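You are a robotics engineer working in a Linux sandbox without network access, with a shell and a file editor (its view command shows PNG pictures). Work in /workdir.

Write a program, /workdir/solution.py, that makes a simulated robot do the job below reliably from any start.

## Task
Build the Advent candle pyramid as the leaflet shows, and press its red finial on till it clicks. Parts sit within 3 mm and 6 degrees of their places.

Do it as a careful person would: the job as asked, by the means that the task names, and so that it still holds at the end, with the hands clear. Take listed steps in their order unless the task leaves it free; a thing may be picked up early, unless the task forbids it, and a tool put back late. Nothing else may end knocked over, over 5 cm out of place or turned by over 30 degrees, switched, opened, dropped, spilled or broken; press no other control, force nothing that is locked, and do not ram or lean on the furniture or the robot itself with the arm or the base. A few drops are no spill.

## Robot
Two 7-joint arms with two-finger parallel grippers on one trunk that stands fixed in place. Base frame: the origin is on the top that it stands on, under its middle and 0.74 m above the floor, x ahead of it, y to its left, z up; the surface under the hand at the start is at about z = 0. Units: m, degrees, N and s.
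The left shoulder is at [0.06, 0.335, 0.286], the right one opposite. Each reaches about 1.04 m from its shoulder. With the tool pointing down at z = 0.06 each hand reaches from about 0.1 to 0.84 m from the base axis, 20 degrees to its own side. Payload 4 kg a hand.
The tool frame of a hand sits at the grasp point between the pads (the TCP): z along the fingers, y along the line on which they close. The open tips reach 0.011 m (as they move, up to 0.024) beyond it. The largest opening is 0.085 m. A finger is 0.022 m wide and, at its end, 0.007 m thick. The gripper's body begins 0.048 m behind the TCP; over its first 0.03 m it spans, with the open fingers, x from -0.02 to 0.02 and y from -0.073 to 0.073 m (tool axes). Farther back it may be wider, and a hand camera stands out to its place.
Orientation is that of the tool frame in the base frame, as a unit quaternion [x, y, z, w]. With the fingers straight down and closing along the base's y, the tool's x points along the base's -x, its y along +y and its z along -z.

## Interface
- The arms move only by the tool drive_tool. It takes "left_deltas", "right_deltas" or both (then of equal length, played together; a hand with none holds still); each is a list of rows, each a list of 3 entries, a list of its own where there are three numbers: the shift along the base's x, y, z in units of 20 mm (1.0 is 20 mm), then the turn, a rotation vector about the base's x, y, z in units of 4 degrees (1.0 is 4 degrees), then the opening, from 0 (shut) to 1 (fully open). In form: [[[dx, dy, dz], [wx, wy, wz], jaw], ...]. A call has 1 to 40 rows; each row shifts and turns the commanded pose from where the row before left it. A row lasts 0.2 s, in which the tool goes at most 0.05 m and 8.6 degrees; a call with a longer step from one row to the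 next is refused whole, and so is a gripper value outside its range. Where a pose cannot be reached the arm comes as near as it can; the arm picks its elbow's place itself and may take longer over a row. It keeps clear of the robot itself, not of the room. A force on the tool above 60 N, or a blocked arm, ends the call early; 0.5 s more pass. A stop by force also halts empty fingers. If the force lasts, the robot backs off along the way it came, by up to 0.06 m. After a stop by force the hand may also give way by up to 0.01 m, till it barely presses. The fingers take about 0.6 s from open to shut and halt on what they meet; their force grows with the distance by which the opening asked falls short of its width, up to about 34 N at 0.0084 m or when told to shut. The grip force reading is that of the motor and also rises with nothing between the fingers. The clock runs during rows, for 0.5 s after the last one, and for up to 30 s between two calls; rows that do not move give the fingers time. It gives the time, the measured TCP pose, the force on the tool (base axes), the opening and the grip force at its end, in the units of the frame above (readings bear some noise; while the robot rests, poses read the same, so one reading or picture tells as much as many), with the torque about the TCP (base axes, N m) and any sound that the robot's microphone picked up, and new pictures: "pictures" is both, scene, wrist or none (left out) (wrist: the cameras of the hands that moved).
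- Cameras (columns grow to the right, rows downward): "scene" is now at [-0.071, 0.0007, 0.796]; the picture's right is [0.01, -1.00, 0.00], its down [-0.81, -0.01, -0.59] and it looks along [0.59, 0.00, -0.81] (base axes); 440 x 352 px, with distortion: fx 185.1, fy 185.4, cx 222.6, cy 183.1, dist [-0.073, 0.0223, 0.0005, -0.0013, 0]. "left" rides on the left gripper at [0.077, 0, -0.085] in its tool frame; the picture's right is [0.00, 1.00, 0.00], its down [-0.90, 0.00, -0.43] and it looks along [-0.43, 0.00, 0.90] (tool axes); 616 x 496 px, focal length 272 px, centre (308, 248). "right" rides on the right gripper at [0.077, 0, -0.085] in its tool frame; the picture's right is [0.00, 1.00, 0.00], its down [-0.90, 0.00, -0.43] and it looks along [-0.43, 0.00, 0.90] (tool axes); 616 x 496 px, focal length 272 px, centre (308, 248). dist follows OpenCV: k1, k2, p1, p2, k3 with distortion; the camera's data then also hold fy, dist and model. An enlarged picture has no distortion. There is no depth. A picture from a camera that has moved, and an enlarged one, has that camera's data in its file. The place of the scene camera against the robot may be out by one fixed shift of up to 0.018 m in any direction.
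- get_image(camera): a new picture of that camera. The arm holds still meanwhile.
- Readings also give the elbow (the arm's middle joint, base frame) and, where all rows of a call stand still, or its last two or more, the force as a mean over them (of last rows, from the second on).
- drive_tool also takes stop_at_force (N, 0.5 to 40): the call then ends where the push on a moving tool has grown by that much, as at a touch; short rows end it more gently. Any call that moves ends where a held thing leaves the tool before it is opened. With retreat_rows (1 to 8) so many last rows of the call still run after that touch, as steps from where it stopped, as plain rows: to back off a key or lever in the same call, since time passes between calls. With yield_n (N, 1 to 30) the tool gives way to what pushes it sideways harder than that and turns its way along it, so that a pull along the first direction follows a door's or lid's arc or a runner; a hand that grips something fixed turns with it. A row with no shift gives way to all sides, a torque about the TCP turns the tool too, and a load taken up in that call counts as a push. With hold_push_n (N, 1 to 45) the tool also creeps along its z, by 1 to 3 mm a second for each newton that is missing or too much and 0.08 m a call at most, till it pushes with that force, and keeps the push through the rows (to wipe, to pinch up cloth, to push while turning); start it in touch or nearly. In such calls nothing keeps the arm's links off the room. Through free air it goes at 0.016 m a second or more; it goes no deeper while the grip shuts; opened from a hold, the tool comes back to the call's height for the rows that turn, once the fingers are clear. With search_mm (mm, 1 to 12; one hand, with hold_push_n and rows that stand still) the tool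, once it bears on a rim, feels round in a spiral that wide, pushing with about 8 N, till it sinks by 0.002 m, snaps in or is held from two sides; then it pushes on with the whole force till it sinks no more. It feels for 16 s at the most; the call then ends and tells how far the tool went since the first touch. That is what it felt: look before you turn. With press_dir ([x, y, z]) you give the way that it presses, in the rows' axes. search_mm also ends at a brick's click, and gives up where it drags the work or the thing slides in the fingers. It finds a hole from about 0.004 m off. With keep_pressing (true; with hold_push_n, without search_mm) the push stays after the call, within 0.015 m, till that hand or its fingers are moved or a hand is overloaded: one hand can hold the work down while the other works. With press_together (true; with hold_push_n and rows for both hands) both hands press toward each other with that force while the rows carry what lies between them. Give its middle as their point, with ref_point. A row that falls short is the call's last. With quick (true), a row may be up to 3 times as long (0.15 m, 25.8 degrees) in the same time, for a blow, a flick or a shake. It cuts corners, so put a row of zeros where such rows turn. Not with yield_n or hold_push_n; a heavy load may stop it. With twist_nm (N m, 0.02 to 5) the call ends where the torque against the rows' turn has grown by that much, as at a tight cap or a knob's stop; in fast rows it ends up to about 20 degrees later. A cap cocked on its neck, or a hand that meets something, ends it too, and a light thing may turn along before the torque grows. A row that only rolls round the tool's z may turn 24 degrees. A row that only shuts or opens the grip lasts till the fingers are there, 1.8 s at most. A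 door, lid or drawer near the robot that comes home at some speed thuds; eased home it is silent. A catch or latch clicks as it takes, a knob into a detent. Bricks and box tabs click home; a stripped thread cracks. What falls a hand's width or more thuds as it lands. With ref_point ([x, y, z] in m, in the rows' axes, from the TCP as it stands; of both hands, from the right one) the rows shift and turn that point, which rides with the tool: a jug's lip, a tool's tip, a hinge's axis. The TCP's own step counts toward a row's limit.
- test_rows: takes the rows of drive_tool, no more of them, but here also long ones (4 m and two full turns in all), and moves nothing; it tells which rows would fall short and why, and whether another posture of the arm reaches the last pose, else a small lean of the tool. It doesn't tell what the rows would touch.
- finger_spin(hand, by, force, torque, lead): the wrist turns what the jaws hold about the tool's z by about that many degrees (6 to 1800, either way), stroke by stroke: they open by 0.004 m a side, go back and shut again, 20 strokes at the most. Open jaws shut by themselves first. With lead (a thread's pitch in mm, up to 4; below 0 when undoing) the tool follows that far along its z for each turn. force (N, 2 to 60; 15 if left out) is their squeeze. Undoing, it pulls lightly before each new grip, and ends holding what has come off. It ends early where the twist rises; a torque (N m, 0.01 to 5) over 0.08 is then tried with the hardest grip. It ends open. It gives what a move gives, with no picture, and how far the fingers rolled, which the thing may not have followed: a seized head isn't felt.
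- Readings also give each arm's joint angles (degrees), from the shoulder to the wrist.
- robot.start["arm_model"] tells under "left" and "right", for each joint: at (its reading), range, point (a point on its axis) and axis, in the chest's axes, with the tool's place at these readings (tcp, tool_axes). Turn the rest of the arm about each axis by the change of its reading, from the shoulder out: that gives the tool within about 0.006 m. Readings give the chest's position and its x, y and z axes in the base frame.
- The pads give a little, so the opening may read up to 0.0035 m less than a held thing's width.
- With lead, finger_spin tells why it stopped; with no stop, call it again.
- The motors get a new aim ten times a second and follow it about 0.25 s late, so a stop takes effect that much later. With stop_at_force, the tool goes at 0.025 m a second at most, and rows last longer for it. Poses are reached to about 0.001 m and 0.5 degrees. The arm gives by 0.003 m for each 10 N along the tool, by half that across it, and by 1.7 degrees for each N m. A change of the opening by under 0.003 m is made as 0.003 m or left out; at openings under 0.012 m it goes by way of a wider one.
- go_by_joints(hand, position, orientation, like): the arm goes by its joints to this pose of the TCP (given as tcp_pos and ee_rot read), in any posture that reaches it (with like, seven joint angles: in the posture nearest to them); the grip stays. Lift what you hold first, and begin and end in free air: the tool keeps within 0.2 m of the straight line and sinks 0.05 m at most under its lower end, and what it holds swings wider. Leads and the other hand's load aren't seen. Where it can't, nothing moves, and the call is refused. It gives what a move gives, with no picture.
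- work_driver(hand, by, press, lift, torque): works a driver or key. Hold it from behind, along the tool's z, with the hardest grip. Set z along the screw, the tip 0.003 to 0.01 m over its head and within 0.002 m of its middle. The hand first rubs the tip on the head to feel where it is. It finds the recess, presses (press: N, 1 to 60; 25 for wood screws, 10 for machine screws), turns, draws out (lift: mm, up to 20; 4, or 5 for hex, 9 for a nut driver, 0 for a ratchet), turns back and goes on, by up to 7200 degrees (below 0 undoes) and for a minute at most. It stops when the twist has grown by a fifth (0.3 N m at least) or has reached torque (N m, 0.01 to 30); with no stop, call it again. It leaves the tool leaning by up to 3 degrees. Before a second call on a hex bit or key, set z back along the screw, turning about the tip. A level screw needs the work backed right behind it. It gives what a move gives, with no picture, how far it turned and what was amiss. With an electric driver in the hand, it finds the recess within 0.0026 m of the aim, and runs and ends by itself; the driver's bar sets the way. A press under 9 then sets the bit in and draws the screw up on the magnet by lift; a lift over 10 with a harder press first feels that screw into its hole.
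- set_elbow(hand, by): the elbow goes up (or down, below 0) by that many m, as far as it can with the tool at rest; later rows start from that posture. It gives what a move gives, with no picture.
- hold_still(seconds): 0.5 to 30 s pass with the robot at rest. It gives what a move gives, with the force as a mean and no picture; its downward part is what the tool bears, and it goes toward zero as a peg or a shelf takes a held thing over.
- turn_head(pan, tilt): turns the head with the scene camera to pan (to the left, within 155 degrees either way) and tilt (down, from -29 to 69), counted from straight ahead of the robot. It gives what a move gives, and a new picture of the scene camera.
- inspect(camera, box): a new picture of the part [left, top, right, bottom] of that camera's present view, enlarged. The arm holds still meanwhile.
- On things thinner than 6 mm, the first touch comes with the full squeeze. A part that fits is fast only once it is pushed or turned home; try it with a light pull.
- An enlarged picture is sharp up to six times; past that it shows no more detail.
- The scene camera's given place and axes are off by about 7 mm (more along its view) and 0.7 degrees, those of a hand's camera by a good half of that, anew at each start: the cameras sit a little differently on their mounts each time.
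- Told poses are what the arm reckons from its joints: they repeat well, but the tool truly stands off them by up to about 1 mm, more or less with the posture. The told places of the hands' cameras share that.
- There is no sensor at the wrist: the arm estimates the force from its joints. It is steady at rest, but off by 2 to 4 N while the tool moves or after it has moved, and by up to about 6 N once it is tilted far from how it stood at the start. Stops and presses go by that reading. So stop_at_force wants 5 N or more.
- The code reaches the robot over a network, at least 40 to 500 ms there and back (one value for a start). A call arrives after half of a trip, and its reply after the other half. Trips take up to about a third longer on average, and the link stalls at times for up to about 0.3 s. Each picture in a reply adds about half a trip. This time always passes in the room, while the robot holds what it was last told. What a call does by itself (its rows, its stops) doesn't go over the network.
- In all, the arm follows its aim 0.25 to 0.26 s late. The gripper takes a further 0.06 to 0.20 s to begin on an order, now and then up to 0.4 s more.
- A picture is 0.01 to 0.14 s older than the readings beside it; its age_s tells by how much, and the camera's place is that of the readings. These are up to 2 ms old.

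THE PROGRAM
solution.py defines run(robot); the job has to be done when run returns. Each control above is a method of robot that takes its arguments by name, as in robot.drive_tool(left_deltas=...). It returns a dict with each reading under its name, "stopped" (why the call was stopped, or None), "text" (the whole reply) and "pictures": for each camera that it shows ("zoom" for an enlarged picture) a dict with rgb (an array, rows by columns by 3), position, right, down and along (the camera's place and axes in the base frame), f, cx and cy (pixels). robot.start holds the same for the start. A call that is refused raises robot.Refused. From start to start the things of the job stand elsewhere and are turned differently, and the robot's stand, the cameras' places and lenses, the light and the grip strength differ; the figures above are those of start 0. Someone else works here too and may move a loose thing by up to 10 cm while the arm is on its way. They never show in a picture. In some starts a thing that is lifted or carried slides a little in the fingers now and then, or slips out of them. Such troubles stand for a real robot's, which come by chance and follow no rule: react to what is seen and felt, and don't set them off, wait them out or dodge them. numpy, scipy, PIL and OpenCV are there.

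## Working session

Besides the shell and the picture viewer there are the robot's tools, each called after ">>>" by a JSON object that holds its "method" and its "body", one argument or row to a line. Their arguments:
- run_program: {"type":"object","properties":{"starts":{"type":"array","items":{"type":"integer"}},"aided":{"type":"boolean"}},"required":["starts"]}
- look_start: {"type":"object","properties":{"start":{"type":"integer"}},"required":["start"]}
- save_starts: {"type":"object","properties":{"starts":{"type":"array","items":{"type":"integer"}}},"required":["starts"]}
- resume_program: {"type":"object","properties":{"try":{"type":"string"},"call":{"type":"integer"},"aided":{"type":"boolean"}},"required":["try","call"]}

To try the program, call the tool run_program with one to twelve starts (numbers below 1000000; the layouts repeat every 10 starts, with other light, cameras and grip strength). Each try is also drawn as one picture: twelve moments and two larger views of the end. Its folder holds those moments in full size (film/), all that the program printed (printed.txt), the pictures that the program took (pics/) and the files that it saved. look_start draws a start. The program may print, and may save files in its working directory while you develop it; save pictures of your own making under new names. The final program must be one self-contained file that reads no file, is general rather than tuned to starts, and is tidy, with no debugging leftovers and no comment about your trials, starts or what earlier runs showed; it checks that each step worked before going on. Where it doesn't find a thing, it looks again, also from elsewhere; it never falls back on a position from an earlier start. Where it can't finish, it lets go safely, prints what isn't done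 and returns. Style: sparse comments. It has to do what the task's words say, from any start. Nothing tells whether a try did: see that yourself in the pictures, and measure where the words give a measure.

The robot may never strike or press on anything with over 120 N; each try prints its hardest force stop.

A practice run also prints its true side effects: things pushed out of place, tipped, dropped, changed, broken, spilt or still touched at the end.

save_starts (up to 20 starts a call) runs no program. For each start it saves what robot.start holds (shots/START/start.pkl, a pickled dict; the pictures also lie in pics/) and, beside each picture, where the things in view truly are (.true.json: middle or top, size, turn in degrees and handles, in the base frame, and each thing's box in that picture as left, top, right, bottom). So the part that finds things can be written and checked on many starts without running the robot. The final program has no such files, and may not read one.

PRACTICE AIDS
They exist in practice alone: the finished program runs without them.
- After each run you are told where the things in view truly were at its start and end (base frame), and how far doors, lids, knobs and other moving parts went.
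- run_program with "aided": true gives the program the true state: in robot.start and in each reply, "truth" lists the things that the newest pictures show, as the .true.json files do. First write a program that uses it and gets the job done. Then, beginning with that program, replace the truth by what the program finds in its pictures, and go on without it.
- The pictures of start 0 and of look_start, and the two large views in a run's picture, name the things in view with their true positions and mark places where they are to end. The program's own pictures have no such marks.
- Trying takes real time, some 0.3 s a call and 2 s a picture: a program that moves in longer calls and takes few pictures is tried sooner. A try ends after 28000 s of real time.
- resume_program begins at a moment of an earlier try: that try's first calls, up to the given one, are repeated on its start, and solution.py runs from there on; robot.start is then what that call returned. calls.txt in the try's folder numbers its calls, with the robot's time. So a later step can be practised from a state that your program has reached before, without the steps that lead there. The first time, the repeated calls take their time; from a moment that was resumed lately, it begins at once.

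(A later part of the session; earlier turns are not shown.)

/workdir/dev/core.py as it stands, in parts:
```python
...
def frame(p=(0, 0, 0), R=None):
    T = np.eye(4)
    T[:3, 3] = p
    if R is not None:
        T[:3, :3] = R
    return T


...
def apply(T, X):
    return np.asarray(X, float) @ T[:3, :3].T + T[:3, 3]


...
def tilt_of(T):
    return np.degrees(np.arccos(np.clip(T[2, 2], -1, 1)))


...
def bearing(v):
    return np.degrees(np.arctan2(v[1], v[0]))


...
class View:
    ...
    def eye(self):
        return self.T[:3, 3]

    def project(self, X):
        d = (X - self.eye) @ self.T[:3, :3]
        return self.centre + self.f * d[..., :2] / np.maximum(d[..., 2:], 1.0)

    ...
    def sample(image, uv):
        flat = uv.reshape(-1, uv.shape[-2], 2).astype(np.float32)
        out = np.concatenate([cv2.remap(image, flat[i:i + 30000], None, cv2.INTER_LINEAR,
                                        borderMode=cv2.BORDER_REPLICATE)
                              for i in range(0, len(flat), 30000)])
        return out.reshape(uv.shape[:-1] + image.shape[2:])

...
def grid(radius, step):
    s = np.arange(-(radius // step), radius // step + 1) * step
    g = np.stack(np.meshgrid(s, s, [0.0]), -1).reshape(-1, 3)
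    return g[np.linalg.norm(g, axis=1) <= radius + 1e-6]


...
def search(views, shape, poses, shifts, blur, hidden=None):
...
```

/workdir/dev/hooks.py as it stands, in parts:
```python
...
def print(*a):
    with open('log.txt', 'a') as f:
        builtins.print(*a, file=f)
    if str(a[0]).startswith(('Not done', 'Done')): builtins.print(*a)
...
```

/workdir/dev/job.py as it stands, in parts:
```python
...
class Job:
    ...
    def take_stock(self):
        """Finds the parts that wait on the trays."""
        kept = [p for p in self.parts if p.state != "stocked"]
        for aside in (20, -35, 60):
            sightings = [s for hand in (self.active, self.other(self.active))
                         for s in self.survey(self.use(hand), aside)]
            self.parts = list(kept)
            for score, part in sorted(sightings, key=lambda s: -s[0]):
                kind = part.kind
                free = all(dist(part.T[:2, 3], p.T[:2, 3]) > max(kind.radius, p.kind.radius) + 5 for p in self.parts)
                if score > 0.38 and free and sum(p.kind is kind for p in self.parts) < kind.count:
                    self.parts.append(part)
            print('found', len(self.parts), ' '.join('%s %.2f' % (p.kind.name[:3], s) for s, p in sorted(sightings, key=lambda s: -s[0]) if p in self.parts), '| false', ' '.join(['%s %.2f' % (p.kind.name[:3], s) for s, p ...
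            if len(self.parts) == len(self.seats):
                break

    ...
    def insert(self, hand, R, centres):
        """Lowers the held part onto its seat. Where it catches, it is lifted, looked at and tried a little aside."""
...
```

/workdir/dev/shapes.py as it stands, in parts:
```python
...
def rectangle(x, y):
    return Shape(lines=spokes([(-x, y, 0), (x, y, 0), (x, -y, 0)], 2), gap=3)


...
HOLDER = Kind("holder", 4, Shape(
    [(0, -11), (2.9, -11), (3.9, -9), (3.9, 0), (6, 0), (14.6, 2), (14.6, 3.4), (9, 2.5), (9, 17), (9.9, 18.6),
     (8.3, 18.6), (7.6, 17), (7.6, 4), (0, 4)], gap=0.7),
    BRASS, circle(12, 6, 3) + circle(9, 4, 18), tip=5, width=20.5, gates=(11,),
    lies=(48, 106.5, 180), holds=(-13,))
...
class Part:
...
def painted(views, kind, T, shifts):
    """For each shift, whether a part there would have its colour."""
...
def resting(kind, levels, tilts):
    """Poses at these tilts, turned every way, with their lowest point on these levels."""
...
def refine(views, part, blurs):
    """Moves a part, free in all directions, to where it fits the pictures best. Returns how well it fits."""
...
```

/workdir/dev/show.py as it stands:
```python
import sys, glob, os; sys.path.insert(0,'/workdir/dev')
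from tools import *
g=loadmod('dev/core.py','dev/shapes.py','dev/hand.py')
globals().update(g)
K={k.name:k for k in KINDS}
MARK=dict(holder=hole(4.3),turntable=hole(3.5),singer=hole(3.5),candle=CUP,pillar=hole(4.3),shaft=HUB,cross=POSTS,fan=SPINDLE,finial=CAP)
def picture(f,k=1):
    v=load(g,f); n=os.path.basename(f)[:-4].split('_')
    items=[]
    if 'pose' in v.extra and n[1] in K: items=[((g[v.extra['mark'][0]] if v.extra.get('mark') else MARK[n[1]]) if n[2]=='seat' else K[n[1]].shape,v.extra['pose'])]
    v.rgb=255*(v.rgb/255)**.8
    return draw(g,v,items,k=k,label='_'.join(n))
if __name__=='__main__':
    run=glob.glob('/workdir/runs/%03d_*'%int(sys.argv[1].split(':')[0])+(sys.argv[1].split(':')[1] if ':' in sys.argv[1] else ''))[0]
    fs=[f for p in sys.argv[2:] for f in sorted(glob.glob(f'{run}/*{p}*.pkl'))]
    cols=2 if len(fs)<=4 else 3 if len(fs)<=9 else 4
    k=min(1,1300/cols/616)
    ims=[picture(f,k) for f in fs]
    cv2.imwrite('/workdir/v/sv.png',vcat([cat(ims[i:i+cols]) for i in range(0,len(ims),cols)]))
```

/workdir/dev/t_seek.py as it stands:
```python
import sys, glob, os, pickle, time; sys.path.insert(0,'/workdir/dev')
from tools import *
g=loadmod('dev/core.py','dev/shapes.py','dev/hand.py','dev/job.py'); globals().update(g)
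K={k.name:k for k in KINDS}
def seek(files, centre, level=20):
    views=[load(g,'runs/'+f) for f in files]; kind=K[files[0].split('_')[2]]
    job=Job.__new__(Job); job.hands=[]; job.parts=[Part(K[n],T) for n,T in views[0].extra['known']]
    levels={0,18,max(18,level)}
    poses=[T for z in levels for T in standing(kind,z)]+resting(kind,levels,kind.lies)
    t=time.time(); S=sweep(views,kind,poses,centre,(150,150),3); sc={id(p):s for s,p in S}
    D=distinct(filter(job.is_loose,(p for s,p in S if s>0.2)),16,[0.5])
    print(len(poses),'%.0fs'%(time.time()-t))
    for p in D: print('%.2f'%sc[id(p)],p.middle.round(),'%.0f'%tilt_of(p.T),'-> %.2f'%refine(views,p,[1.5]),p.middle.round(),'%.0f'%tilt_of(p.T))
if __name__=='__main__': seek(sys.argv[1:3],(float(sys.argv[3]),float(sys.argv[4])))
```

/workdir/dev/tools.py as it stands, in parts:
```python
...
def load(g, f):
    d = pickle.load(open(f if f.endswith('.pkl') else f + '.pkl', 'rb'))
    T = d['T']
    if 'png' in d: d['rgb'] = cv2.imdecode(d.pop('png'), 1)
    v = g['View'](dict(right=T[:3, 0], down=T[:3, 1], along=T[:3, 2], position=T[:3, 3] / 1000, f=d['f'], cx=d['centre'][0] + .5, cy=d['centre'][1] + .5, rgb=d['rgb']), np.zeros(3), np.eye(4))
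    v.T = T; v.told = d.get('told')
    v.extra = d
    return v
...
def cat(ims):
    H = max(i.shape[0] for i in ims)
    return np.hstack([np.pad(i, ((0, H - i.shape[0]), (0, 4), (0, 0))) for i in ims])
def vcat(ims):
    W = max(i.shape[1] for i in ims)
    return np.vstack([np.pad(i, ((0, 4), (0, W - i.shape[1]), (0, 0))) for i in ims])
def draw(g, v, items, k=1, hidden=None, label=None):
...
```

>>> {"method": "run_program", "body": {
  "starts": [300,301,302,303,305,307,308,309]
}}

```text
start 300: the program ran to its end; ended at 124 s after 50 calls; force stops 0; side effects: none; picture: runs/027_start300/film.png
truly, at the start (base frame, m): pyramid base middle [0.544, -0.033, 0.01], turned 76.0 degrees; pyramid turntable middle [0.45, -0.333, 0.026], turned 89.0 degrees; carol singer middle [0.594, -0.389, 0.037], turned 89.0 degrees; carol singer middle [0.595, -0.337, 0.037], turned 89.0 degrees; carol singer middle [0.597, -0.285, 0.037], turned 89.0 degrees; turned pillar middle [0.359, -0.383, 0.076], turned 89.0 degrees; brass candle holder middle [0.539, -0.387, 0.02], turned 89.0 degrees; turned pillar middle [0.36, -0.331, 0.076], turned 89.0 degrees; brass candle holder middle [0.54, -0.335, 0.02], turned 89.0 degrees; turned pillar middle [0.362, -0.279, 0.076], turned 89.0 degrees; brass candle holder middle [0.542, -0.283, 0.02], turned 89.0 degrees; turned pillar middle [0.363, -0.227, 0.076], turned 89.0 degrees; brass candle holder middle [0.543, -0.231, 0.02], turned 89.0 degrees; pyramid shaft middle [0.453, -0.229, 0.085], turned 89.0 degrees; red pyramid candle middle [0.35, 0.21, 0.038], turned 90.0 degrees; red pyramid candle middle [0.405, 0.21, 0.038], turned 90.0 degrees
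truly, at the end (base frame, m): pyramid base middle [0.544, -0.033, 0.01], turned 76.0 degrees; pyramid turntable middle [0.45, -0.333, 0.026], turned 89.0 degrees; carol singer middle [0.594, -0.389, 0.037], turned 89.0 degrees; carol singer middle [0.595, -0.337, 0.037], turned 89.0 degrees; carol singer middle [0.597, -0.285, 0.037], turned 89.0 degrees; turned pillar middle [0.359, -0.383, 0.076], turned 89.0 degrees; brass candle holder middle [0.539, -0.387, 0.02], turned 89.0 degrees; turned pillar middle [0.36, -0.331, 0.076], turned 89.0 degrees; brass candle holder middle [0.54, -0.335, 0.02], turned 89.0 degrees; turned pillar middle [0.362, -0.279, 0.076], turned 89.0 degrees; brass candle holder middle [0.542, -0.283, 0.02], turned 89.0 degrees; turned pillar middle [0.363, -0.227, 0.076], turned 89.0 degrees; brass candle holder middle [0.543, -0.231, 0.02], turned 89.0 degrees; pyramid shaft middle [0.453, -0.229, 0.085], turned 89.0 degrees; red pyramid candle middle [0.35, 0.21, 0.038], turned 90.0 degrees; red pyramid candle middle [0.405, 0.21, 0.038], turned 90.0 degrees
Done: the pyramid stands and its finial has clicked.

start 301: the program ran to its end; ended at 127 s after 50 calls; force stops 0; side effects: none; picture: runs/027_start301/film.png
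truly, at the start (base frame, m): pyramid base middle [0.556, -0.053, 0.01], turned 96.0 degrees; pyramid turntable middle [0.445, -0.336, 0.026], turned 90.0 degrees; carol singer middle [0.59, -0.388, 0.037], turned 90.0 degrees; carol singer middle [0.59, -0.336, 0.037], turned 90.0 degrees; carol singer middle [0.59, -0.284, 0.037], turned 90.0 degrees; turned pillar middle [0.355, -0.388, 0.076], turned 90.0 degrees; brass candle holder middle [0.535, -0.388, 0.02], turned 90.0 degrees; turned pillar middle [0.355, -0.336, 0.076], turned 90.0 degrees; brass candle holder middle [0.535, -0.336, 0.02], turned 90.0 degrees; turned pillar middle [0.355, -0.284, 0.076], turned 90.0 degrees; brass candle holder middle [0.535, -0.284, 0.02], turned 90.0 degrees; turned pillar middle [0.355, -0.232, 0.076], turned 90.0 degrees; brass candle holder middle [0.535, -0.232, 0.02], turned 90.0 degrees; pyramid shaft middle [0.445, -0.232, 0.085], turned 90.0 degrees; red pyramid candle middle [0.353, 0.199, 0.038], turned 93.0 degrees; red pyramid candle middle [0.408, 0.202, 0.038], turned 93.0 degrees
truly, at the end (base frame, m): pyramid base middle [0.556, -0.053, 0.01], turned 96.0 degrees; pyramid turntable middle [0.445, -0.336, 0.026], turned 90.0 degrees; carol singer middle [0.59, -0.388, 0.037], turned 90.0 degrees; carol singer middle [0.59, -0.336, 0.037], turned 90.0 degrees; carol singer middle [0.59, -0.284, 0.037], turned 90.0 degrees; turned pillar middle [0.355, -0.388, 0.076], turned 90.0 degrees; brass candle holder middle [0.535, -0.388, 0.02], turned 90.0 degrees; turned pillar middle [0.355, -0.336, 0.076], turned 90.0 degrees; brass candle holder middle [0.535, -0.336, 0.02], turned 90.0 degrees; turned pillar middle [0.355, -0.284, 0.076], turned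 90.0 degrees; brass candle holder middle [0.535, -0.284, 0.02], turned 90.0 degrees; turned pillar middle [0.355, -0.232, 0.076], turned 90.0 degrees; brass candle holder middle [0.535, -0.232, 0.02], turned 90.0 degrees; pyramid shaft middle [0.445, -0.232, 0.085], turned 90.0 degrees; red pyramid candle middle [0.353, 0.199, 0.038], turned 93.0 degrees; red pyramid candle middle [0.408, 0.202, 0.038], turned 93.0 degrees
Done: the pyramid stands and its finial has clicked.

start 302: the program ran to its end; ended at 132 s after 50 calls; force stops 0; side effects: none; picture: runs/027_start302/film.png
truly, at the start (base frame, m): pyramid base middle [0.55, -0.014, 0.01], turned 83.0 degrees; pyramid turntable middle [0.464, -0.332, 0.026], turned 91.0 degrees; carol singer middle [0.609, -0.382, 0.037], turned 91.0 degrees; carol singer middle [0.609, -0.33, 0.037], turned 91.0 degrees; carol singer middle [0.608, -0.278, 0.037], turned 91.0 degrees; turned pillar middle [0.374, -0.385, 0.076], turned 91.0 degrees; brass candle holder middle [0.554, -0.383, 0.02], turned 91.0 degrees; turned pillar middle [0.374, -0.333, 0.076], turned 91.0 degrees; brass candle holder middle [0.554, -0.331, 0.02], turned 91.0 degrees; turned pillar middle [0.373, -0.281, 0.076], turned 91.0 degrees; brass candle holder middle [0.553, -0.279, 0.02], turned 91.0 degrees; turned pillar middle [0.372, -0.229, 0.076], turned 91.0 degrees; brass candle holder middle [0.552, -0.227, 0.02], turned 91.0 degrees; pyramid shaft middle [0.462, -0.228, 0.085], turned 91.0 degrees; red pyramid candle middle [0.35, 0.21, 0.038], turned 90.0 degrees; red pyramid candle middle [0.405, 0.21, 0.038], turned 90.0 degrees
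truly, at the end (base frame, m): pyramid base middle [0.55, -0.014, 0.01], turned 83.0 degrees; pyramid turntable middle [0.464, -0.332, 0.026], turned 91.0 degrees; carol singer middle [0.609, -0.382, 0.037], turned 91.0 degrees; carol singer middle [0.609, -0.33, 0.037], turned 91.0 degrees; carol singer middle [0.608, -0.278, 0.037], turned 91.0 degrees; turned pillar middle [0.374, -0.385, 0.076], turned 91.0 degrees; brass candle holder middle [0.554, -0.383, 0.02], turned 91.0 degrees; turned pillar middle [0.374, -0.333, 0.076], turned 91.0 degrees; brass candle holder middle [0.554, -0.331, 0.02], turned 91.0 degrees; turned pillar middle [0.373, -0.281, 0.076], turned 91.0 degrees; brass candle holder middle [0.553, -0.279, 0.02], turned 91.0 degrees; turned pillar middle [0.372, -0.229, 0.076], turned 91.0 degrees; brass candle holder middle [0.552, -0.227, 0.02], turned 91.0 degrees; pyramid shaft middle [0.462, -0.228, 0.085], turned 91.0 degrees; red pyramid candle middle [0.35, 0.21, 0.038], turned 90.0 degrees; red pyramid candle middle [0.405, 0.21, 0.038], turned 90.0 degrees
Done: the pyramid stands and its finial has clicked.

start 303: the program ran to its end; ended at 178 s after 63 calls; force stops 0; side effects: none; picture: runs/027_start303/film.png
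truly, at the start (base frame, m): pyramid base middle [0.519, -0.049, 0.01], turned 93.0 degrees; pyramid turntable middle [0.461, -0.346, 0.026], turned 86.0 degrees; carol singer middle [0.603, -0.407, 0.037], turned 86.0 degrees; carol singer middle [0.606, -0.355, 0.037], turned 86.0 degrees; carol singer middle [0.609, -0.303, 0.037], turned 86.0 degrees; turned pillar middle [0.368, -0.392, 0.076], turned 86.0 degrees; brass candle holder middle [0.548, -0.403, 0.02], turned 86.0 degrees; turned pillar middle [0.371, -0.34, 0.076], turned 86.0 degrees; brass candle holder middle [0.551, -0.352, 0.02], turned 86.0 degrees; turned pillar middle [0.375, -0.288, 0.076], turned 86.0 degrees; brass candle holder middle [0.554, -0.3, 0.02], turned 86.0 degrees; turned pillar middle [0.378, -0.237, 0.076], turned 86.0 degrees; brass candle holder middle [0.558, -0.248, 0.02], turned 86.0 degrees; pyramid shaft middle [0.468, -0.242, 0.085], turned 86.0 degrees; red pyramid candle middle [0.35, 0.2, 0.038], turned 91.0 degrees; red pyramid candle middle [0.405, 0.201, 0.038], turned 91.0 degrees
truly, at the end (base frame, m): pyramid base middle [0.519, -0.049, 0.01], turned 93.0 degrees; pyramid turntable middle [0.461, -0.346, 0.026], turned 86.0 degrees; carol singer middle [0.603, -0.407, 0.037], turned 86.0 degrees; carol singer middle [0.606, -0.355, 0.037], turned 86.0 degrees; carol singer middle [0.609, -0.303, 0.037], turned 86.0 degrees; turned pillar middle [0.368, -0.392, 0.076], turned 86.0 degrees; brass candle holder middle [0.548, -0.403, 0.02], turned 86.0 degrees; turned pillar middle [0.371, -0.34, 0.076], turned 86.0 degrees; brass candle holder middle [0.551, -0.352, 0.02], turned 86.0 degrees; turned pillar middle [0.375, -0.288, 0.076], turned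 86.0 degrees; brass candle holder middle [0.554, -0.3, 0.02], turned 86.0 degrees; turned pillar middle [0.378, -0.237, 0.076], turned 86.0 degrees; brass candle holder middle [0.558, -0.248, 0.02], turned 86.0 degrees; pyramid shaft middle [0.468, -0.242, 0.085], turned 86.0 degrees; red pyramid candle middle [0.35, 0.2, 0.038], turned 91.0 degrees; red pyramid candle middle [0.405, 0.201, 0.038], turned 91.0 degrees
Done: the pyramid stands and its finial has clicked.

start 305: the program ran to its end; ended at 179 s after 63 calls; force stops 0; side effects: none; picture: runs/027_start305/film.png
truly, at the start (base frame, m): pyramid base middle [0.525, -0.052, 0.01], turned 71.0 degrees; pyramid turntable middle [0.443, -0.336, 0.026], turned 89.0 degrees; carol singer middle [0.588, -0.39, 0.037], turned 89.0 degrees; carol singer middle [0.588, -0.338, 0.037], turned 89.0 degrees; carol singer middle [0.589, -0.286, 0.037], turned 89.0 degrees; turned pillar middle [0.353, -0.387, 0.076], turned 89.0 degrees; brass candle holder middle [0.533, -0.389, 0.02], turned 89.0 degrees; turned pillar middle [0.353, -0.335, 0.076], turned 89.0 degrees; brass candle holder middle [0.533, -0.337, 0.02], turned 89.0 degrees; turned pillar middle [0.354, -0.283, 0.076], turned 89.0 degrees; brass candle holder middle [0.534, -0.285, 0.02], turned 89.0 degrees; turned pillar middle [0.355, -0.231, 0.076], turned 89.0 degrees; brass candle holder middle [0.535, -0.233, 0.02], turned 89.0 degrees; pyramid shaft middle [0.445, -0.232, 0.085], turned 89.0 degrees; red pyramid candle middle [0.355, 0.198, 0.038], turned 95.0 degrees; red pyramid candle middle [0.41, 0.202, 0.038], turned 95.0 degrees
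truly, at the end (base frame, m): pyramid base middle [0.525, -0.052, 0.01], turned 71.0 degrees; pyramid turntable middle [0.443, -0.336, 0.026], turned 89.0 degrees; carol singer middle [0.588, -0.39, 0.037], turned 89.0 degrees; carol singer middle [0.588, -0.338, 0.037], turned 89.0 degrees; carol singer middle [0.589, -0.286, 0.037], turned 89.0 degrees; turned pillar middle [0.353, -0.387, 0.076], turned 89.0 degrees; brass candle holder middle [0.533, -0.389, 0.02], turned 89.0 degrees; turned pillar middle [0.353, -0.335, 0.076], turned 89.0 degrees; brass candle holder middle [0.533, -0.337, 0.02], turned 89.0 degrees; turned pillar middle [0.354, -0.283, 0.076], turned 89.0 degrees; brass candle holder middle [0.534, -0.285, 0.02], turned 89.0 degrees; turned pillar middle [0.355, -0.231, 0.076], turned 89.0 degrees; brass candle holder middle [0.535, -0.233, 0.02], turned 89.0 degrees; pyramid shaft middle [0.445, -0.232, 0.085], turned 89.0 degrees; red pyramid candle middle [0.355, 0.198, 0.038], turned 95.0 degrees; red pyramid candle middle [0.41, 0.202, 0.038], turned 95.0 degrees
Done: the pyramid stands and its finial has clicked.

start 307: the program ran to its end; ended at 119 s after 50 calls; force stops 0; side effects: none; picture: runs/027_start307/film.png
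truly, at the start (base frame, m): pyramid base middle [0.496, -0.018, 0.01], turned 99.0 degrees; pyramid turntable middle [0.454, -0.345, 0.026], turned 88.0 degrees; carol singer middle [0.597, -0.401, 0.037], turned 88.0 degrees; carol singer middle [0.599, -0.349, 0.037], turned 88.0 degrees; carol singer middle [0.601, -0.297, 0.037], turned 88.0 degrees; turned pillar middle [0.362, -0.394, 0.076], turned 88.0 degrees; brass candle holder middle [0.542, -0.4, 0.02], turned 88.0 degrees; turned pillar middle [0.364, -0.342, 0.076], turned 88.0 degrees; brass candle holder middle [0.544, -0.348, 0.02], turned 88.0 degrees; turned pillar middle [0.366, -0.29, 0.076], turned 88.0 degrees; brass candle holder middle [0.546, -0.296, 0.02], turned 88.0 degrees; turned pillar middle [0.367, -0.238, 0.076], turned 88.0 degrees; brass candle holder middle [0.547, -0.244, 0.02], turned 88.0 degrees; pyramid shaft middle [0.457, -0.241, 0.085], turned 88.0 degrees; red pyramid candle middle [0.35, 0.21, 0.038], turned 90.0 degrees; red pyramid candle middle [0.405, 0.21, 0.038], turned 90.0 degrees
truly, at the end (base frame, m): pyramid base middle [0.496, -0.018, 0.01], turned 99.0 degrees; pyramid turntable middle [0.454, -0.345, 0.026], turned 88.0 degrees; carol singer middle [0.597, -0.401, 0.037], turned 88.0 degrees; carol singer middle [0.599, -0.349, 0.037], turned 88.0 degrees; carol singer middle [0.601, -0.297, 0.037], turned 88.0 degrees; turned pillar middle [0.362, -0.394, 0.076], turned 88.0 degrees; brass candle holder middle [0.542, -0.4, 0.02], turned 88.0 degrees; turned pillar middle [0.364, -0.342, 0.076], turned 88.0 degrees; brass candle holder middle [0.544, -0.348, 0.02], turned 88.0 degrees; turned pillar middle [0.366, -0.29, 0.076], turned 88.0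 degrees; brass candle holder middle [0.546, -0.296, 0.02], turned 88.0 degrees; turned pillar middle [0.367, -0.238, 0.076], turned 88.0 degrees; brass candle holder middle [0.547, -0.244, 0.02], turned 88.0 degrees; pyramid shaft middle [0.457, -0.241, 0.085], turned 88.0 degrees; red pyramid candle middle [0.35, 0.21, 0.038], turned 90.0 degrees; red pyramid candle middle [0.405, 0.21, 0.038], turned 90.0 degrees
Done: the pyramid stands and its finial has clicked.

start 308: the program ran to its end; ended at 118 s after 50 calls; force stops 0; side effects: none; picture: runs/027_start308/film.png
truly, at the start (base frame, m): pyramid base middle [0.496, -0.029, 0.01], turned 65.0 degrees; pyramid turntable middle [0.453, -0.343, 0.026], turned 83.0 degrees; carol singer middle [0.591, -0.412, 0.037], turned 83.0 degrees; carol singer middle [0.597, -0.36, 0.037], turned 83.0 degrees; carol singer middle [0.603, -0.308, 0.037], turned 83.0 degrees; turned pillar middle [0.358, -0.384, 0.076], turned 83.0 degrees; brass candle holder middle [0.537, -0.405, 0.02], turned 83.0 degrees; turned pillar middle [0.364, -0.333, 0.076], turned 83.0 degrees; brass candle holder middle [0.543, -0.354, 0.02], turned 83.0 degrees; turned pillar middle [0.37, -0.281, 0.076], turned 83.0 degrees; brass candle holder middle [0.549, -0.302, 0.02], turned 83.0 degrees; turned pillar middle [0.376, -0.229, 0.076], turned 83.0 degrees; brass candle holder middle [0.555, -0.25, 0.02], turned 83.0 degrees; pyramid shaft middle [0.465, -0.24, 0.085], turned 83.0 degrees; red pyramid candle middle [0.35, 0.21, 0.038], turned 90.0 degrees; red pyramid candle middle [0.405, 0.21, 0.038], turned 90.0 degrees
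truly, at the end (base frame, m): pyramid base middle [0.496, -0.029, 0.01], turned 65.0 degrees; pyramid turntable middle [0.453, -0.343, 0.026], turned 83.0 degrees; carol singer middle [0.591, -0.412, 0.037], turned 83.0 degrees; carol singer middle [0.597, -0.36, 0.037], turned 83.0 degrees; carol singer middle [0.603, -0.308, 0.037], turned 83.0 degrees; turned pillar middle [0.358, -0.384, 0.076], turned 83.0 degrees; brass candle holder middle [0.537, -0.405, 0.02], turned 83.0 degrees; turned pillar middle [0.364, -0.333, 0.076], turned 83.0 degrees; brass candle holder middle [0.543, -0.354, 0.02], turned 83.0 degrees; turned pillar middle [0.37, -0.281, 0.076], turned 83.0 degrees; brass candle holder middle [0.549, -0.302, 0.02], turned 83.0 degrees; turned pillar middle [0.376, -0.229, 0.076], turned 83.0 degrees; brass candle holder middle [0.555, -0.25, 0.02], turned 83.0 degrees; pyramid shaft middle [0.465, -0.24, 0.085], turned 83.0 degrees; red pyramid candle middle [0.35, 0.21, 0.038], turned 90.0 degrees; red pyramid candle middle [0.405, 0.21, 0.038], turned 90.0 degrees
Done: the pyramid stands and its finial has clicked.

start 309: the program ran to its end; ended at 136 s after 50 calls; force stops 0; side effects: none; picture: runs/027_start309/film.png
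truly, at the start (base frame, m): pyramid base middle [0.507, -0.025, 0.01], turned 81.0 degrees; pyramid turntable middle [0.445, -0.336, 0.026], turned 90.0 degrees; carol singer middle [0.59, -0.388, 0.037], turned 90.0 degrees; carol singer middle [0.59, -0.336, 0.037], turned 90.0 degrees; carol singer middle [0.59, -0.284, 0.037], turned 90.0 degrees; turned pillar middle [0.355, -0.388, 0.076], turned 90.0 degrees; brass candle holder middle [0.535, -0.388, 0.02], turned 90.0 degrees; turned pillar middle [0.355, -0.336, 0.076], turned 90.0 degrees; brass candle holder middle [0.535, -0.336, 0.02], turned 90.0 degrees; turned pillar middle [0.355, -0.284, 0.076], turned 90.0 degrees; brass candle holder middle [0.535, -0.284, 0.02], turned 90.0 degrees; turned pillar middle [0.355, -0.232, 0.076], turned 90.0 degrees; brass candle holder middle [0.535, -0.232, 0.02], turned 90.0 degrees; pyramid shaft middle [0.445, -0.232, 0.085], turned 90.0 degrees; red pyramid candle middle [0.35, 0.213, 0.038], turned 93.0 degrees; red pyramid candle middle [0.405, 0.215, 0.038], turned 93.0 degrees
truly, at the end (base frame, m): pyramid base middle [0.507, -0.025, 0.01], turned 81.0 degrees; pyramid turntable middle [0.445, -0.336, 0.026], turned 90.0 degrees; carol singer middle [0.59, -0.388, 0.037], turned 90.0 degrees; carol singer middle [0.59, -0.336, 0.037], turned 90.0 degrees; carol singer middle [0.59, -0.284, 0.037], turned 90.0 degrees; turned pillar middle [0.355, -0.388, 0.076], turned 90.0 degrees; brass candle holder middle [0.535, -0.388, 0.02], turned 90.0 degrees; turned pillar middle [0.355, -0.336, 0.076], turned 90.0 degrees; brass candle holder middle [0.535, -0.336, 0.02], turned 90.0 degrees; turned pillar middle [0.355, -0.284, 0.076], turned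 90.0 degrees; brass candle holder middle [0.535, -0.284, 0.02], turned 90.0 degrees; turned pillar middle [0.355, -0.232, 0.076], turned 90.0 degrees; brass candle holder middle [0.535, -0.232, 0.02], turned 90.0 degrees; pyramid shaft middle [0.445, -0.232, 0.085], turned 90.0 degrees; red pyramid candle middle [0.35, 0.213, 0.038], turned 93.0 degrees; red pyramid candle middle [0.405, 0.215, 0.038], turned 93.0 degrees
Done: the pyramid stands and its finial has clicked.
```

```bash
cd /workdir; for f in runs/027_*/log.txt; do echo $f; grep -h -E "^(tray|cal)" $f | cut -c1-70 | awk '{printf "%s | ", ($1=="cal"? $1" "$3 : $0)}'; echo; grep -h "^found" $f | sed -E 's/^(found [0-9]+).*( [a-z]{3} [0-9.]+ [a-z]{3} [0-9.]+ [a-z]{3} [0-9.]+ [a-z]{3} [0-9.]+ \| false.*)/\1 \2/'; done
```

```text
runs/027_start300/log.txt
cal 45 | cal 61 | tray [ 475.97 -307.98   16.  ] yaw -1.3 score 0.61 (149.5, 109.5) | tray [468.46 308.81  16.  ] yaw -0.1 score 0.76 (154, 134.5) | 
found 20  pil 0.54 pil 0.53 pil 0.51 sha 0.39 | false pil 0.23 hol 0.22 sin 0.22
runs/027_start301/log.txt
cal 46 | cal 58 | tray [ 469.9  -310.49   16.  ] yaw -0.0 score 0.62 (149.5, 109.5) | tray [469.07 303.52  16.  ] yaw 2.8 score 0.78 (154, 134.5) | 
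found 20  pil 0.56 pil 0.55 pil 0.52 sha 0.41 | false can 0.26 pil 0.24 sin 0.24
runs/027_start302/log.txt
cal 24 | cal 30 | tray [ 487.15 -306.68   16.  ] yaw 0.7 score 0.57 (149.5, 109.5) | tray [469.67 308.95  16.  ] yaw -0.1 score 0.79 (154, 134.5) | 
found 20  pil 0.51 pil 0.50 pil 0.49 sha 0.43 | false sin 0.26 fin 0.21 pil 0.20
runs/027_start303/log.txt
cal 62 | cal 60 | tray [ 488.18 -320.43   16.  ] yaw -3.5 score 0.57 (149.5, 109.5) | tray [468.3  302.06  16.  ] yaw 1.6 score 0.80 (154, 134.5) | tray [467.98 302.08  16.  ] yaw 1.5 score 0.80 (154, 134.5) | tray [ 488.25 -320.77   16.  ] yaw -3.5 score 0.56 (149.5, 109.5) | 
found 19  pil 0.57 pil 0.57 pil 0.55 pil 0.55 | false sha 0.36 pil 0.29 can 0.25
found 20  fin 0.56 pil 0.55 pil 0.55 sha 0.50 | false pil 0.29 fin 0.23 fin 0.22
runs/027_start305/log.txt
cal 53 | cal 54 | tray [ 469.69 -310.23   16.  ] yaw -0.9 score 0.61 (149.5, 109.5) | tray [466.91 307.07  16.  ] yaw 4.5 score 0.78 (154, 134.5) | tray [466.91 307.03  16.  ] yaw 4.4 score 0.79 (154, 134.5) | tray [ 469.85 -310.31   16.  ] yaw -0.9 score 0.60 (149.5, 109.5) | 
found 19  pil 0.57 pil 0.56 pil 0.56 pil 0.54 | false can 0.40 sha 0.37 sha 0.36
found 20  fin 0.55 pil 0.55 pil 0.53 sha 0.52 | false fin 0.23 sin 0.23 fin 0.22
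runs/027_start307/log.txt
cal 55 | cal 61 | tray [ 479.19 -319.18   16.  ] yaw -2.0 score 0.62 (149.5, 109.5) | tray [470.01 308.84  16.  ] yaw 0.0 score 0.81 (154, 134.5) | 
found 20  pil 0.56 pil 0.55 pil 0.54 sha 0.41 | false sin 0.23 pil 0.22 pil 0.22
runs/027_start308/log.txt
cal 61 | cal 60 | tray [ 481.65 -319.93   16.  ] yaw -6.9 score 0.59 (149.5, 109.5) | tray [470.05 309.81  16.  ] yaw 0.0 score 0.78 (154, 134.5) | 
found 20  pil 0.59 pil 0.58 pil 0.55 sha 0.44 | false pil 0.22 sha 0.21 sha 0.20
runs/027_start309/log.txt
cal 54 | cal 60 | tray [ 471.46 -309.79   16.  ] yaw -0.1 score 0.64 (149.5, 109.5) | tray [466.52 318.28  16.  ] yaw 2.6 score 0.73 (154, 134.5) | 
found 20  pil 0.55 pil 0.54 pil 0.54 sha 0.45 | false can 0.26 sin 0.25 sha 0.23
```

```bash
cd /workdir && python3 - <<'EOF'
import sys,glob; sys.path.insert(0,'dev')
from show import *
ims=[]
for f in sorted(glob.glob('runs/027_start303/*tray_*.pkl'))[:6]:
    v=load(g,f); ims.append(draw(g,v,[(rectangle(*v.extra['size']),v.extra['pose'])],k=.7,label=f[-20:]))
cv2.imwrite('v/sv.png',vcat([cat(ims[:3]),cat(ims[3:])]))
EOF
```

```text
(no output)
```

View /workdir/v/sv.png

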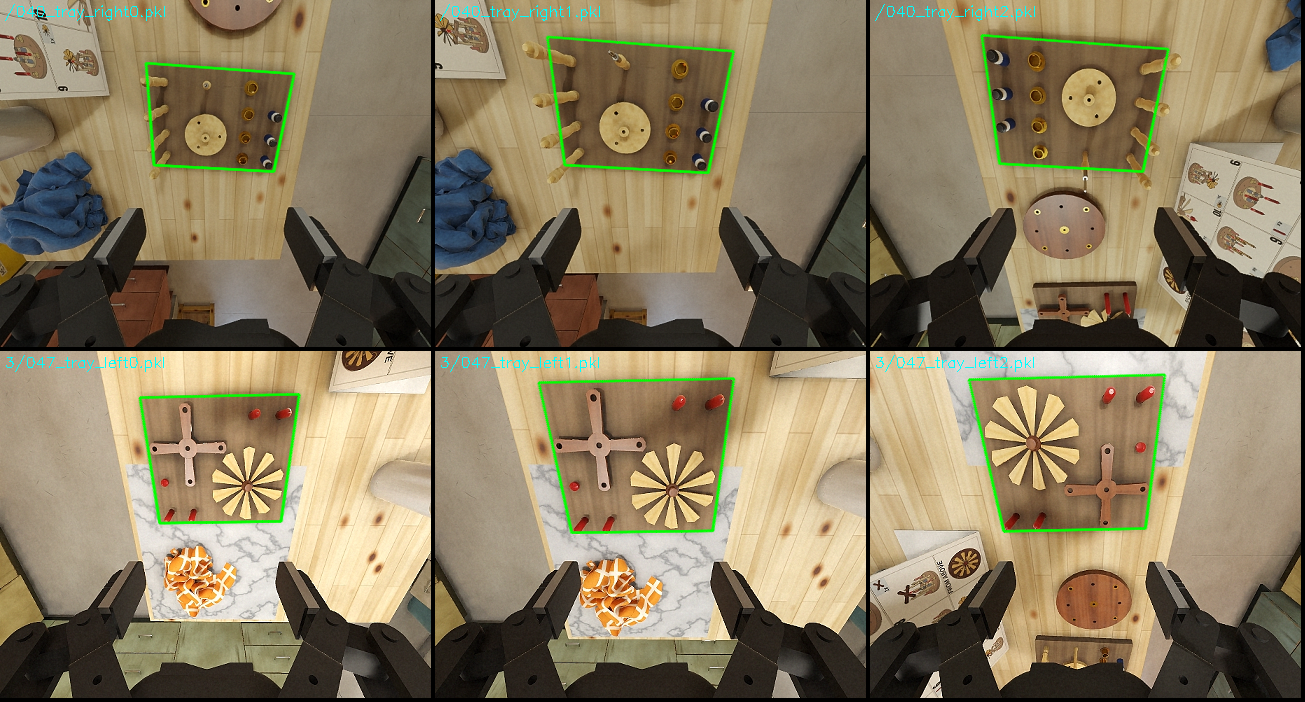

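```bash
cd /workdir && sed -i 's/for aside in (20, -35, 60):/for aside in (-40, 55, 10):/; s/if score > 0.38 and free/if score > 0.36 and free/' dev/job.py && python3 - <<'EOF'
import sys,glob; sys.path.insert(0,'dev')
from t_seek import *
views=[load(g,'runs/026_start8/%s_holder_seek'%n) for n in (163,165)]
kind=HOLDER
out=[]
for T in resting(kind,[0],(48,90,106.5,180)):
    T=frame((385,-65,0))@T
    U,s=search(views,kind.shape,[T],grid(15,1),1.5)
    out.append((s,U))
out.sort(key=lambda o:-o[0])
for s,U in out[:4]:
    p=Part(kind,U); print('%.2f'%s,p.middle,tilt_of(U),'blur3 %.2f'%search(views,kind.shape,[U],grid(2,1),3)[1],painted(views,kind,U,np.zeros((1,3))), 'refined %.2f'%refine(views,p,[1.5]))
U=out[0][1]; ims=[]
for v in views:
    im=draw(g,v,[(kind.shape,U)],k=6); u=(v.project(U[:3,3])*6).astype(int); ims.append(im[u[1]-150:u[1]+150,u[0]-150:u[0]+150])
    im=draw(g,v,[],k=6); ims.append(im[u[1]-150:u[1]+150,u[0]-150:u[0]+150])
    print(v.sample(v.lab,v.project(apply(U,kind.spots))[None])[0].round().tolist(), v.sample(v.lab,v.project(np.array([[370,-20,0.],[350,-60,0]]))[None]))
cv2.imwrite('v/sv.png',cat(ims))
EOF
```

```text
0.35 [383.  -61.   14.6] 89.99999999999999 blur3 0.36 [ True] refined 0.17
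0.35 [388.   -60.    15.74] 48.0 blur3 0.36 [ True] refined 0.14
0.34 [388.   -60.    15.74] 48.000000000000014 blur3 0.36 [ True] refined 0.13
0.32 [388.   -60.    15.74] 48.000000000000014 blur3 0.33 [ True] refined 0.15
[[22.0, 14.0, 29.0], [40.0, 10.0, 35.0], [32.0, 11.0, 35.0], [45.0, 9.0, 46.0], [20.0, 13.0, 24.0], [33.0, 5.0, 17.0], [45.0, 11.0, 39.0], [46.0, 8.0, 33.0], [49.0, 6.0, 26.0], [51.0, 6.0, 28.0]] [[[65.24  2.59 27.16]
  [64.97  2.9  25.52]]]
[[26.0, 13.0, 32.0], [30.0, 14.0, 37.0], [44.0, 8.0, 34.0], [31.0, 14.0, 37.0], [26.0, 13.0, 32.0], [35.0, 6.0, 26.0], [42.0, 9.0, 33.0], [36.0, 12.0, 31.0], [46.0, 8.0, 28.0], [36.0, 9.0, 27.0]] [[[62.68  2.5  26.84]
  [60.15  3.15 25.16]]]
```

View /workdir/v/sv.png

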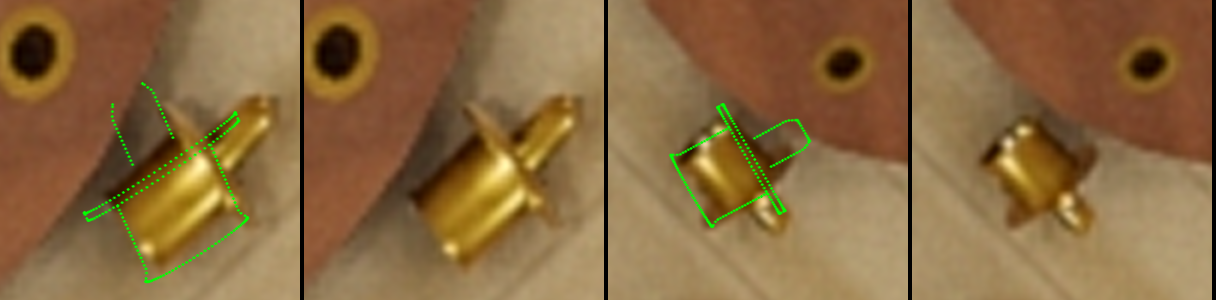

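```bash
cd /workdir && python3 - <<'EOF'
import sys,glob; sys.path.insert(0,'dev')
from t_seek import *
views=[load(g,'runs/026_start8/%s_holder_seek'%n) for n in (163,165)]
kind=HOLDER
out=[]
for T in resting(kind,[0],(90,106.5)):
    T=frame((385,-65,0))@T
    U,s=search(views,kind.shape,[T],grid(15,1),1.5)
    out.append((s,U,[search([v],kind.shape,[T],grid(15,1),1.5) for v in views]))
for s,U,o in out:
    if tilt_of(U)>100: print('%.2f'%s,'%.0f'%bearing(U[:3,2]),U[:3,3].round(),[('%.2f'%b,a[:2,3].round()) for a,b in o])
EOF
```

```text
0.21 0 [383. -66.  15.] [('0.27', array([383., -67.])), ('0.16', array([363., -61.]))]
0.21 12 [382. -65.  15.] [('0.23', array([382., -64.])), ('0.25', array([374., -66.]))]
0.18 24 [376. -67.  15.] [('0.18', array([376., -67.])), ('0.24', array([388., -78.]))]
0.18 36 [393. -70.  15.] [('0.30', array([392., -68.])), ('0.20', array([384., -70.]))]
0.19 48 [391. -70.  15.] [('0.32', array([391., -70.])), ('0.15', array([388., -75.]))]
0.14 60 [390. -71.  15.] [('0.24', array([396., -73.])), ('0.13', array([389., -71.]))]
0.09 72 [393. -74.  15.] [('0.18', array([393., -75.])), ('0.11', array([388., -70.]))]
0.24 84 [383. -71.  15.] [('0.17', array([383., -71.])), ('0.31', array([383., -71.]))]
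0.28 96 [384. -72.  15.] [('0.24', array([384., -72.])), ('0.35', array([384., -71.]))]
0.10 108 [383. -73.  15.] [('0.11', array([382., -74.])), ('0.16', array([390., -70.]))]
0.08 120 [396. -69.  15.] [('0.07', array([397., -69.])), ('0.13', array([394., -67.]))]
0.09 132 [389. -77.  15.] [('0.10', array([388., -78.])), ('0.16', array([396., -65.]))]
0.12 144 [392. -81.  15.] [('0.16', array([390., -73.])), ('0.17', array([399., -70.]))]
0.20 156 [391. -70.  15.] [('0.22', array([392., -70.])), ('0.20', array([390., -70.]))]
0.26 168 [393. -66.  15.] [('0.30', array([394., -64.])), ('0.26', array([392., -67.]))]
0.22 180 [395. -61.  15.] [('0.27', array([395., -61.])), ('0.22', array([387., -66.]))]
0.25 -168 [385. -67.  15.] [('0.29', array([384., -66.])), ('0.25', array([386., -67.]))]
0.17 -156 [399. -56.  15.] [('0.22', array([399., -55.])), ('0.20', array([385., -68.]))]
0.19 -144 [386. -56.  15.] [('0.21', array([390., -67.])), ('0.24', array([386., -55.]))]
0.22 -132 [387. -56.  15.] [('0.27', array([389., -62.])), ('0.32', array([387., -55.]))]
0.29 -120 [388. -58.  15.] [('0.29', array([388., -59.])), ('0.37', array([388., -56.]))]
0.21 -108 [381. -59.  15.] [('0.18', array([381., -65.])), ('0.29', array([387., -57.]))]
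0.18 -96 [381. -61.  15.] [('0.17', array([382., -66.])), ('0.26', array([382., -62.]))]
0.16 -84 [384. -61.  15.] [('0.14', array([387., -60.])), ('0.23', array([384., -61.]))]
0.18 -72 [383. -61.  15.] [('0.17', array([383., -61.])), ('0.25', array([379., -58.]))]
0.18 -60 [383. -58.  15.] [('0.17', array([383., -59.])), ('0.21', array([383., -56.]))]
0.21 -48 [383. -56.  15.] [('0.18', array([375., -63.])), ('0.26', array([383., -55.]))]
0.18 -36 [387. -67.  15.] [('0.19', array([387., -68.])), ('0.22', array([384., -55.]))]
0.21 -24 [384. -68.  15.] [('0.25', array([387., -55.])), ('0.23', array([384., -68.]))]
0.22 -12 [384. -66.  15.] [('0.27', array([368., -58.])), ('0.21', array([384., -65.]))]
```

```bash
cd /workdir && cat > dev/t_paint.py <<'EOF'
import sys,glob; sys.path.insert(0,'/workdir/dev')
from t_seek import *
import collections
S=collections.defaultdict(list)
def add(name,views,kind,T):
    L,a,b=np.median(np.concatenate([v.sample(v.lab,v.project(apply(T,kind.spots))[None])[0] for v in views]),0)
    S[name].append((L,np.hypot(a,b),np.hypot(a,b)/(L+16),np.degrees(np.arctan2(b,a))))
for f in sorted(glob.glob('runs/02[456]_*/*_measure.pkl')):
    n=f.split('_')[-2]
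    v=load(g,f); add(n,[v],K[n],v.extra['pose'])
for f in sorted(glob.glob('runs/02[346]_*/*_offered0.pkl')):
    n=f.split('_')[-2]
    v=load(g,f); add(n+' off',[v],K[n],v.extra['pose'])
for f in sorted(glob.glob('runs/027_*/*tray_*1.pkl')):
    v=load(g,f)
    for name,p in (('table',(380,0,0)),('tray',apply(v.extra['pose'],(0,-90,0)))):
        uv=v.project(np.array([p if name=='tray' else (450,np.sign(v.eye[1])*165,0)],float)); L,a,b=v.sample(v.lab,uv[None])[0,0]; S[name].append((L,np.hypot(a,b),np.hypot(a,b)/(L+16),np.degrees(np.arctan2(b,a))))
for k,r in S.items():
    q=np.percentile(r,[0,2,50,98,100],axis=0)
    print('%-11s %4d L'%(k,len(r)),q[:,0].round(),'C',q[:,1].round(),'S',q[:,2].round(2),'h',q[:,3].round())
EOF
python3 dev/t_paint.py
```

```text
holder       315 L [39. 42. 51. 61. 70.] C [25. 44. 52. 59. 65.] S [0.29 0.65 0.78 0.83 0.91] h [59. 69. 80. 85. 85.]
turntable     60 L [65. 67. 74. 86. 89.] C [28. 28. 34. 40. 41.] S [0.31 0.31 0.38 0.42 0.43] h [80. 80. 86. 91. 91.]
singer       235 L [11. 15. 41. 66. 78.] C [ 2.  2.  9. 18. 41.] S [0.04 0.06 0.15 0.32 0.56] h [-61. -52.  73.  89.  92.]
candle       171 L [21. 22. 31. 37. 40.] C [43. 45. 60. 70. 73.] S [1.12 1.14 1.28 1.34 1.34] h [36. 36. 39. 40. 42.]
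pillar       233 L [39. 42. 54. 69. 75.] C [34. 35. 41. 46. 50.] S [0.43 0.43 0.6  0.68 0.69] h [67. 69. 77. 87. 88.]
shaft         32 L [45. 47. 55. 61. 61.] C [36. 36. 40. 44. 44.] S [0.51 0.51 0.57 0.61 0.61] h [72. 73. 78. 82. 82.]
cross         32 L [30. 32. 41. 50. 50.] C [23. 24. 29. 36. 37.] S [0.43 0.43 0.51 0.61 0.61] h [50. 50. 53. 57. 57.]
fan           32 L [50. 58. 72. 83. 84.] C [31. 31. 36. 43. 44.] S [0.36 0.36 0.41 0.49 0.49] h [81. 81. 86. 90. 90.]
finial        48 L [18. 19. 28. 42. 43.] C [38. 39. 51. 72. 72.] S [1.1  1.11 1.17 1.26 1.29] h [36. 36. 37. 38. 38.]
singer off     3 L [46. 46. 47. 51. 51.] C [16. 16. 19. 19. 19.] S [0.25 0.25 0.29 0.31 0.31] h [81. 81. 81. 88. 89.]
candle off     2 L [25. 26. 36. 46. 46.] C [49. 50. 55. 61. 61.] S [0.98 0.98 1.09 1.2  1.2 ] h [36. 36. 38. 39. 39.]
pillar off     2 L [48. 48. 48. 48. 48.] C [43. 43. 43. 44. 44.] S [0.68 0.68 0.68 0.68 0.68] h [71. 71. 72. 72. 72.]
holder off     1 L [32. 32. 32. 32. 32.] C [44. 44. 44. 44. 44.] S [0.92 0.92 0.92 0.92 0.92] h [63. 63. 63. 63. 63.]
table         20 L [46. 47. 66. 79. 82.] C [23. 23. 26. 30. 30.] S [0.28 0.28 0.33 0.41 0.41] h [72. 72. 84. 88. 88.]
tray          20 L [36. 37. 41. 51. 52.] C [20. 20. 22. 25. 25.] S [0.32 0.32 0.39 0.43 0.44] h [64. 64. 71. 74. 75.]
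```

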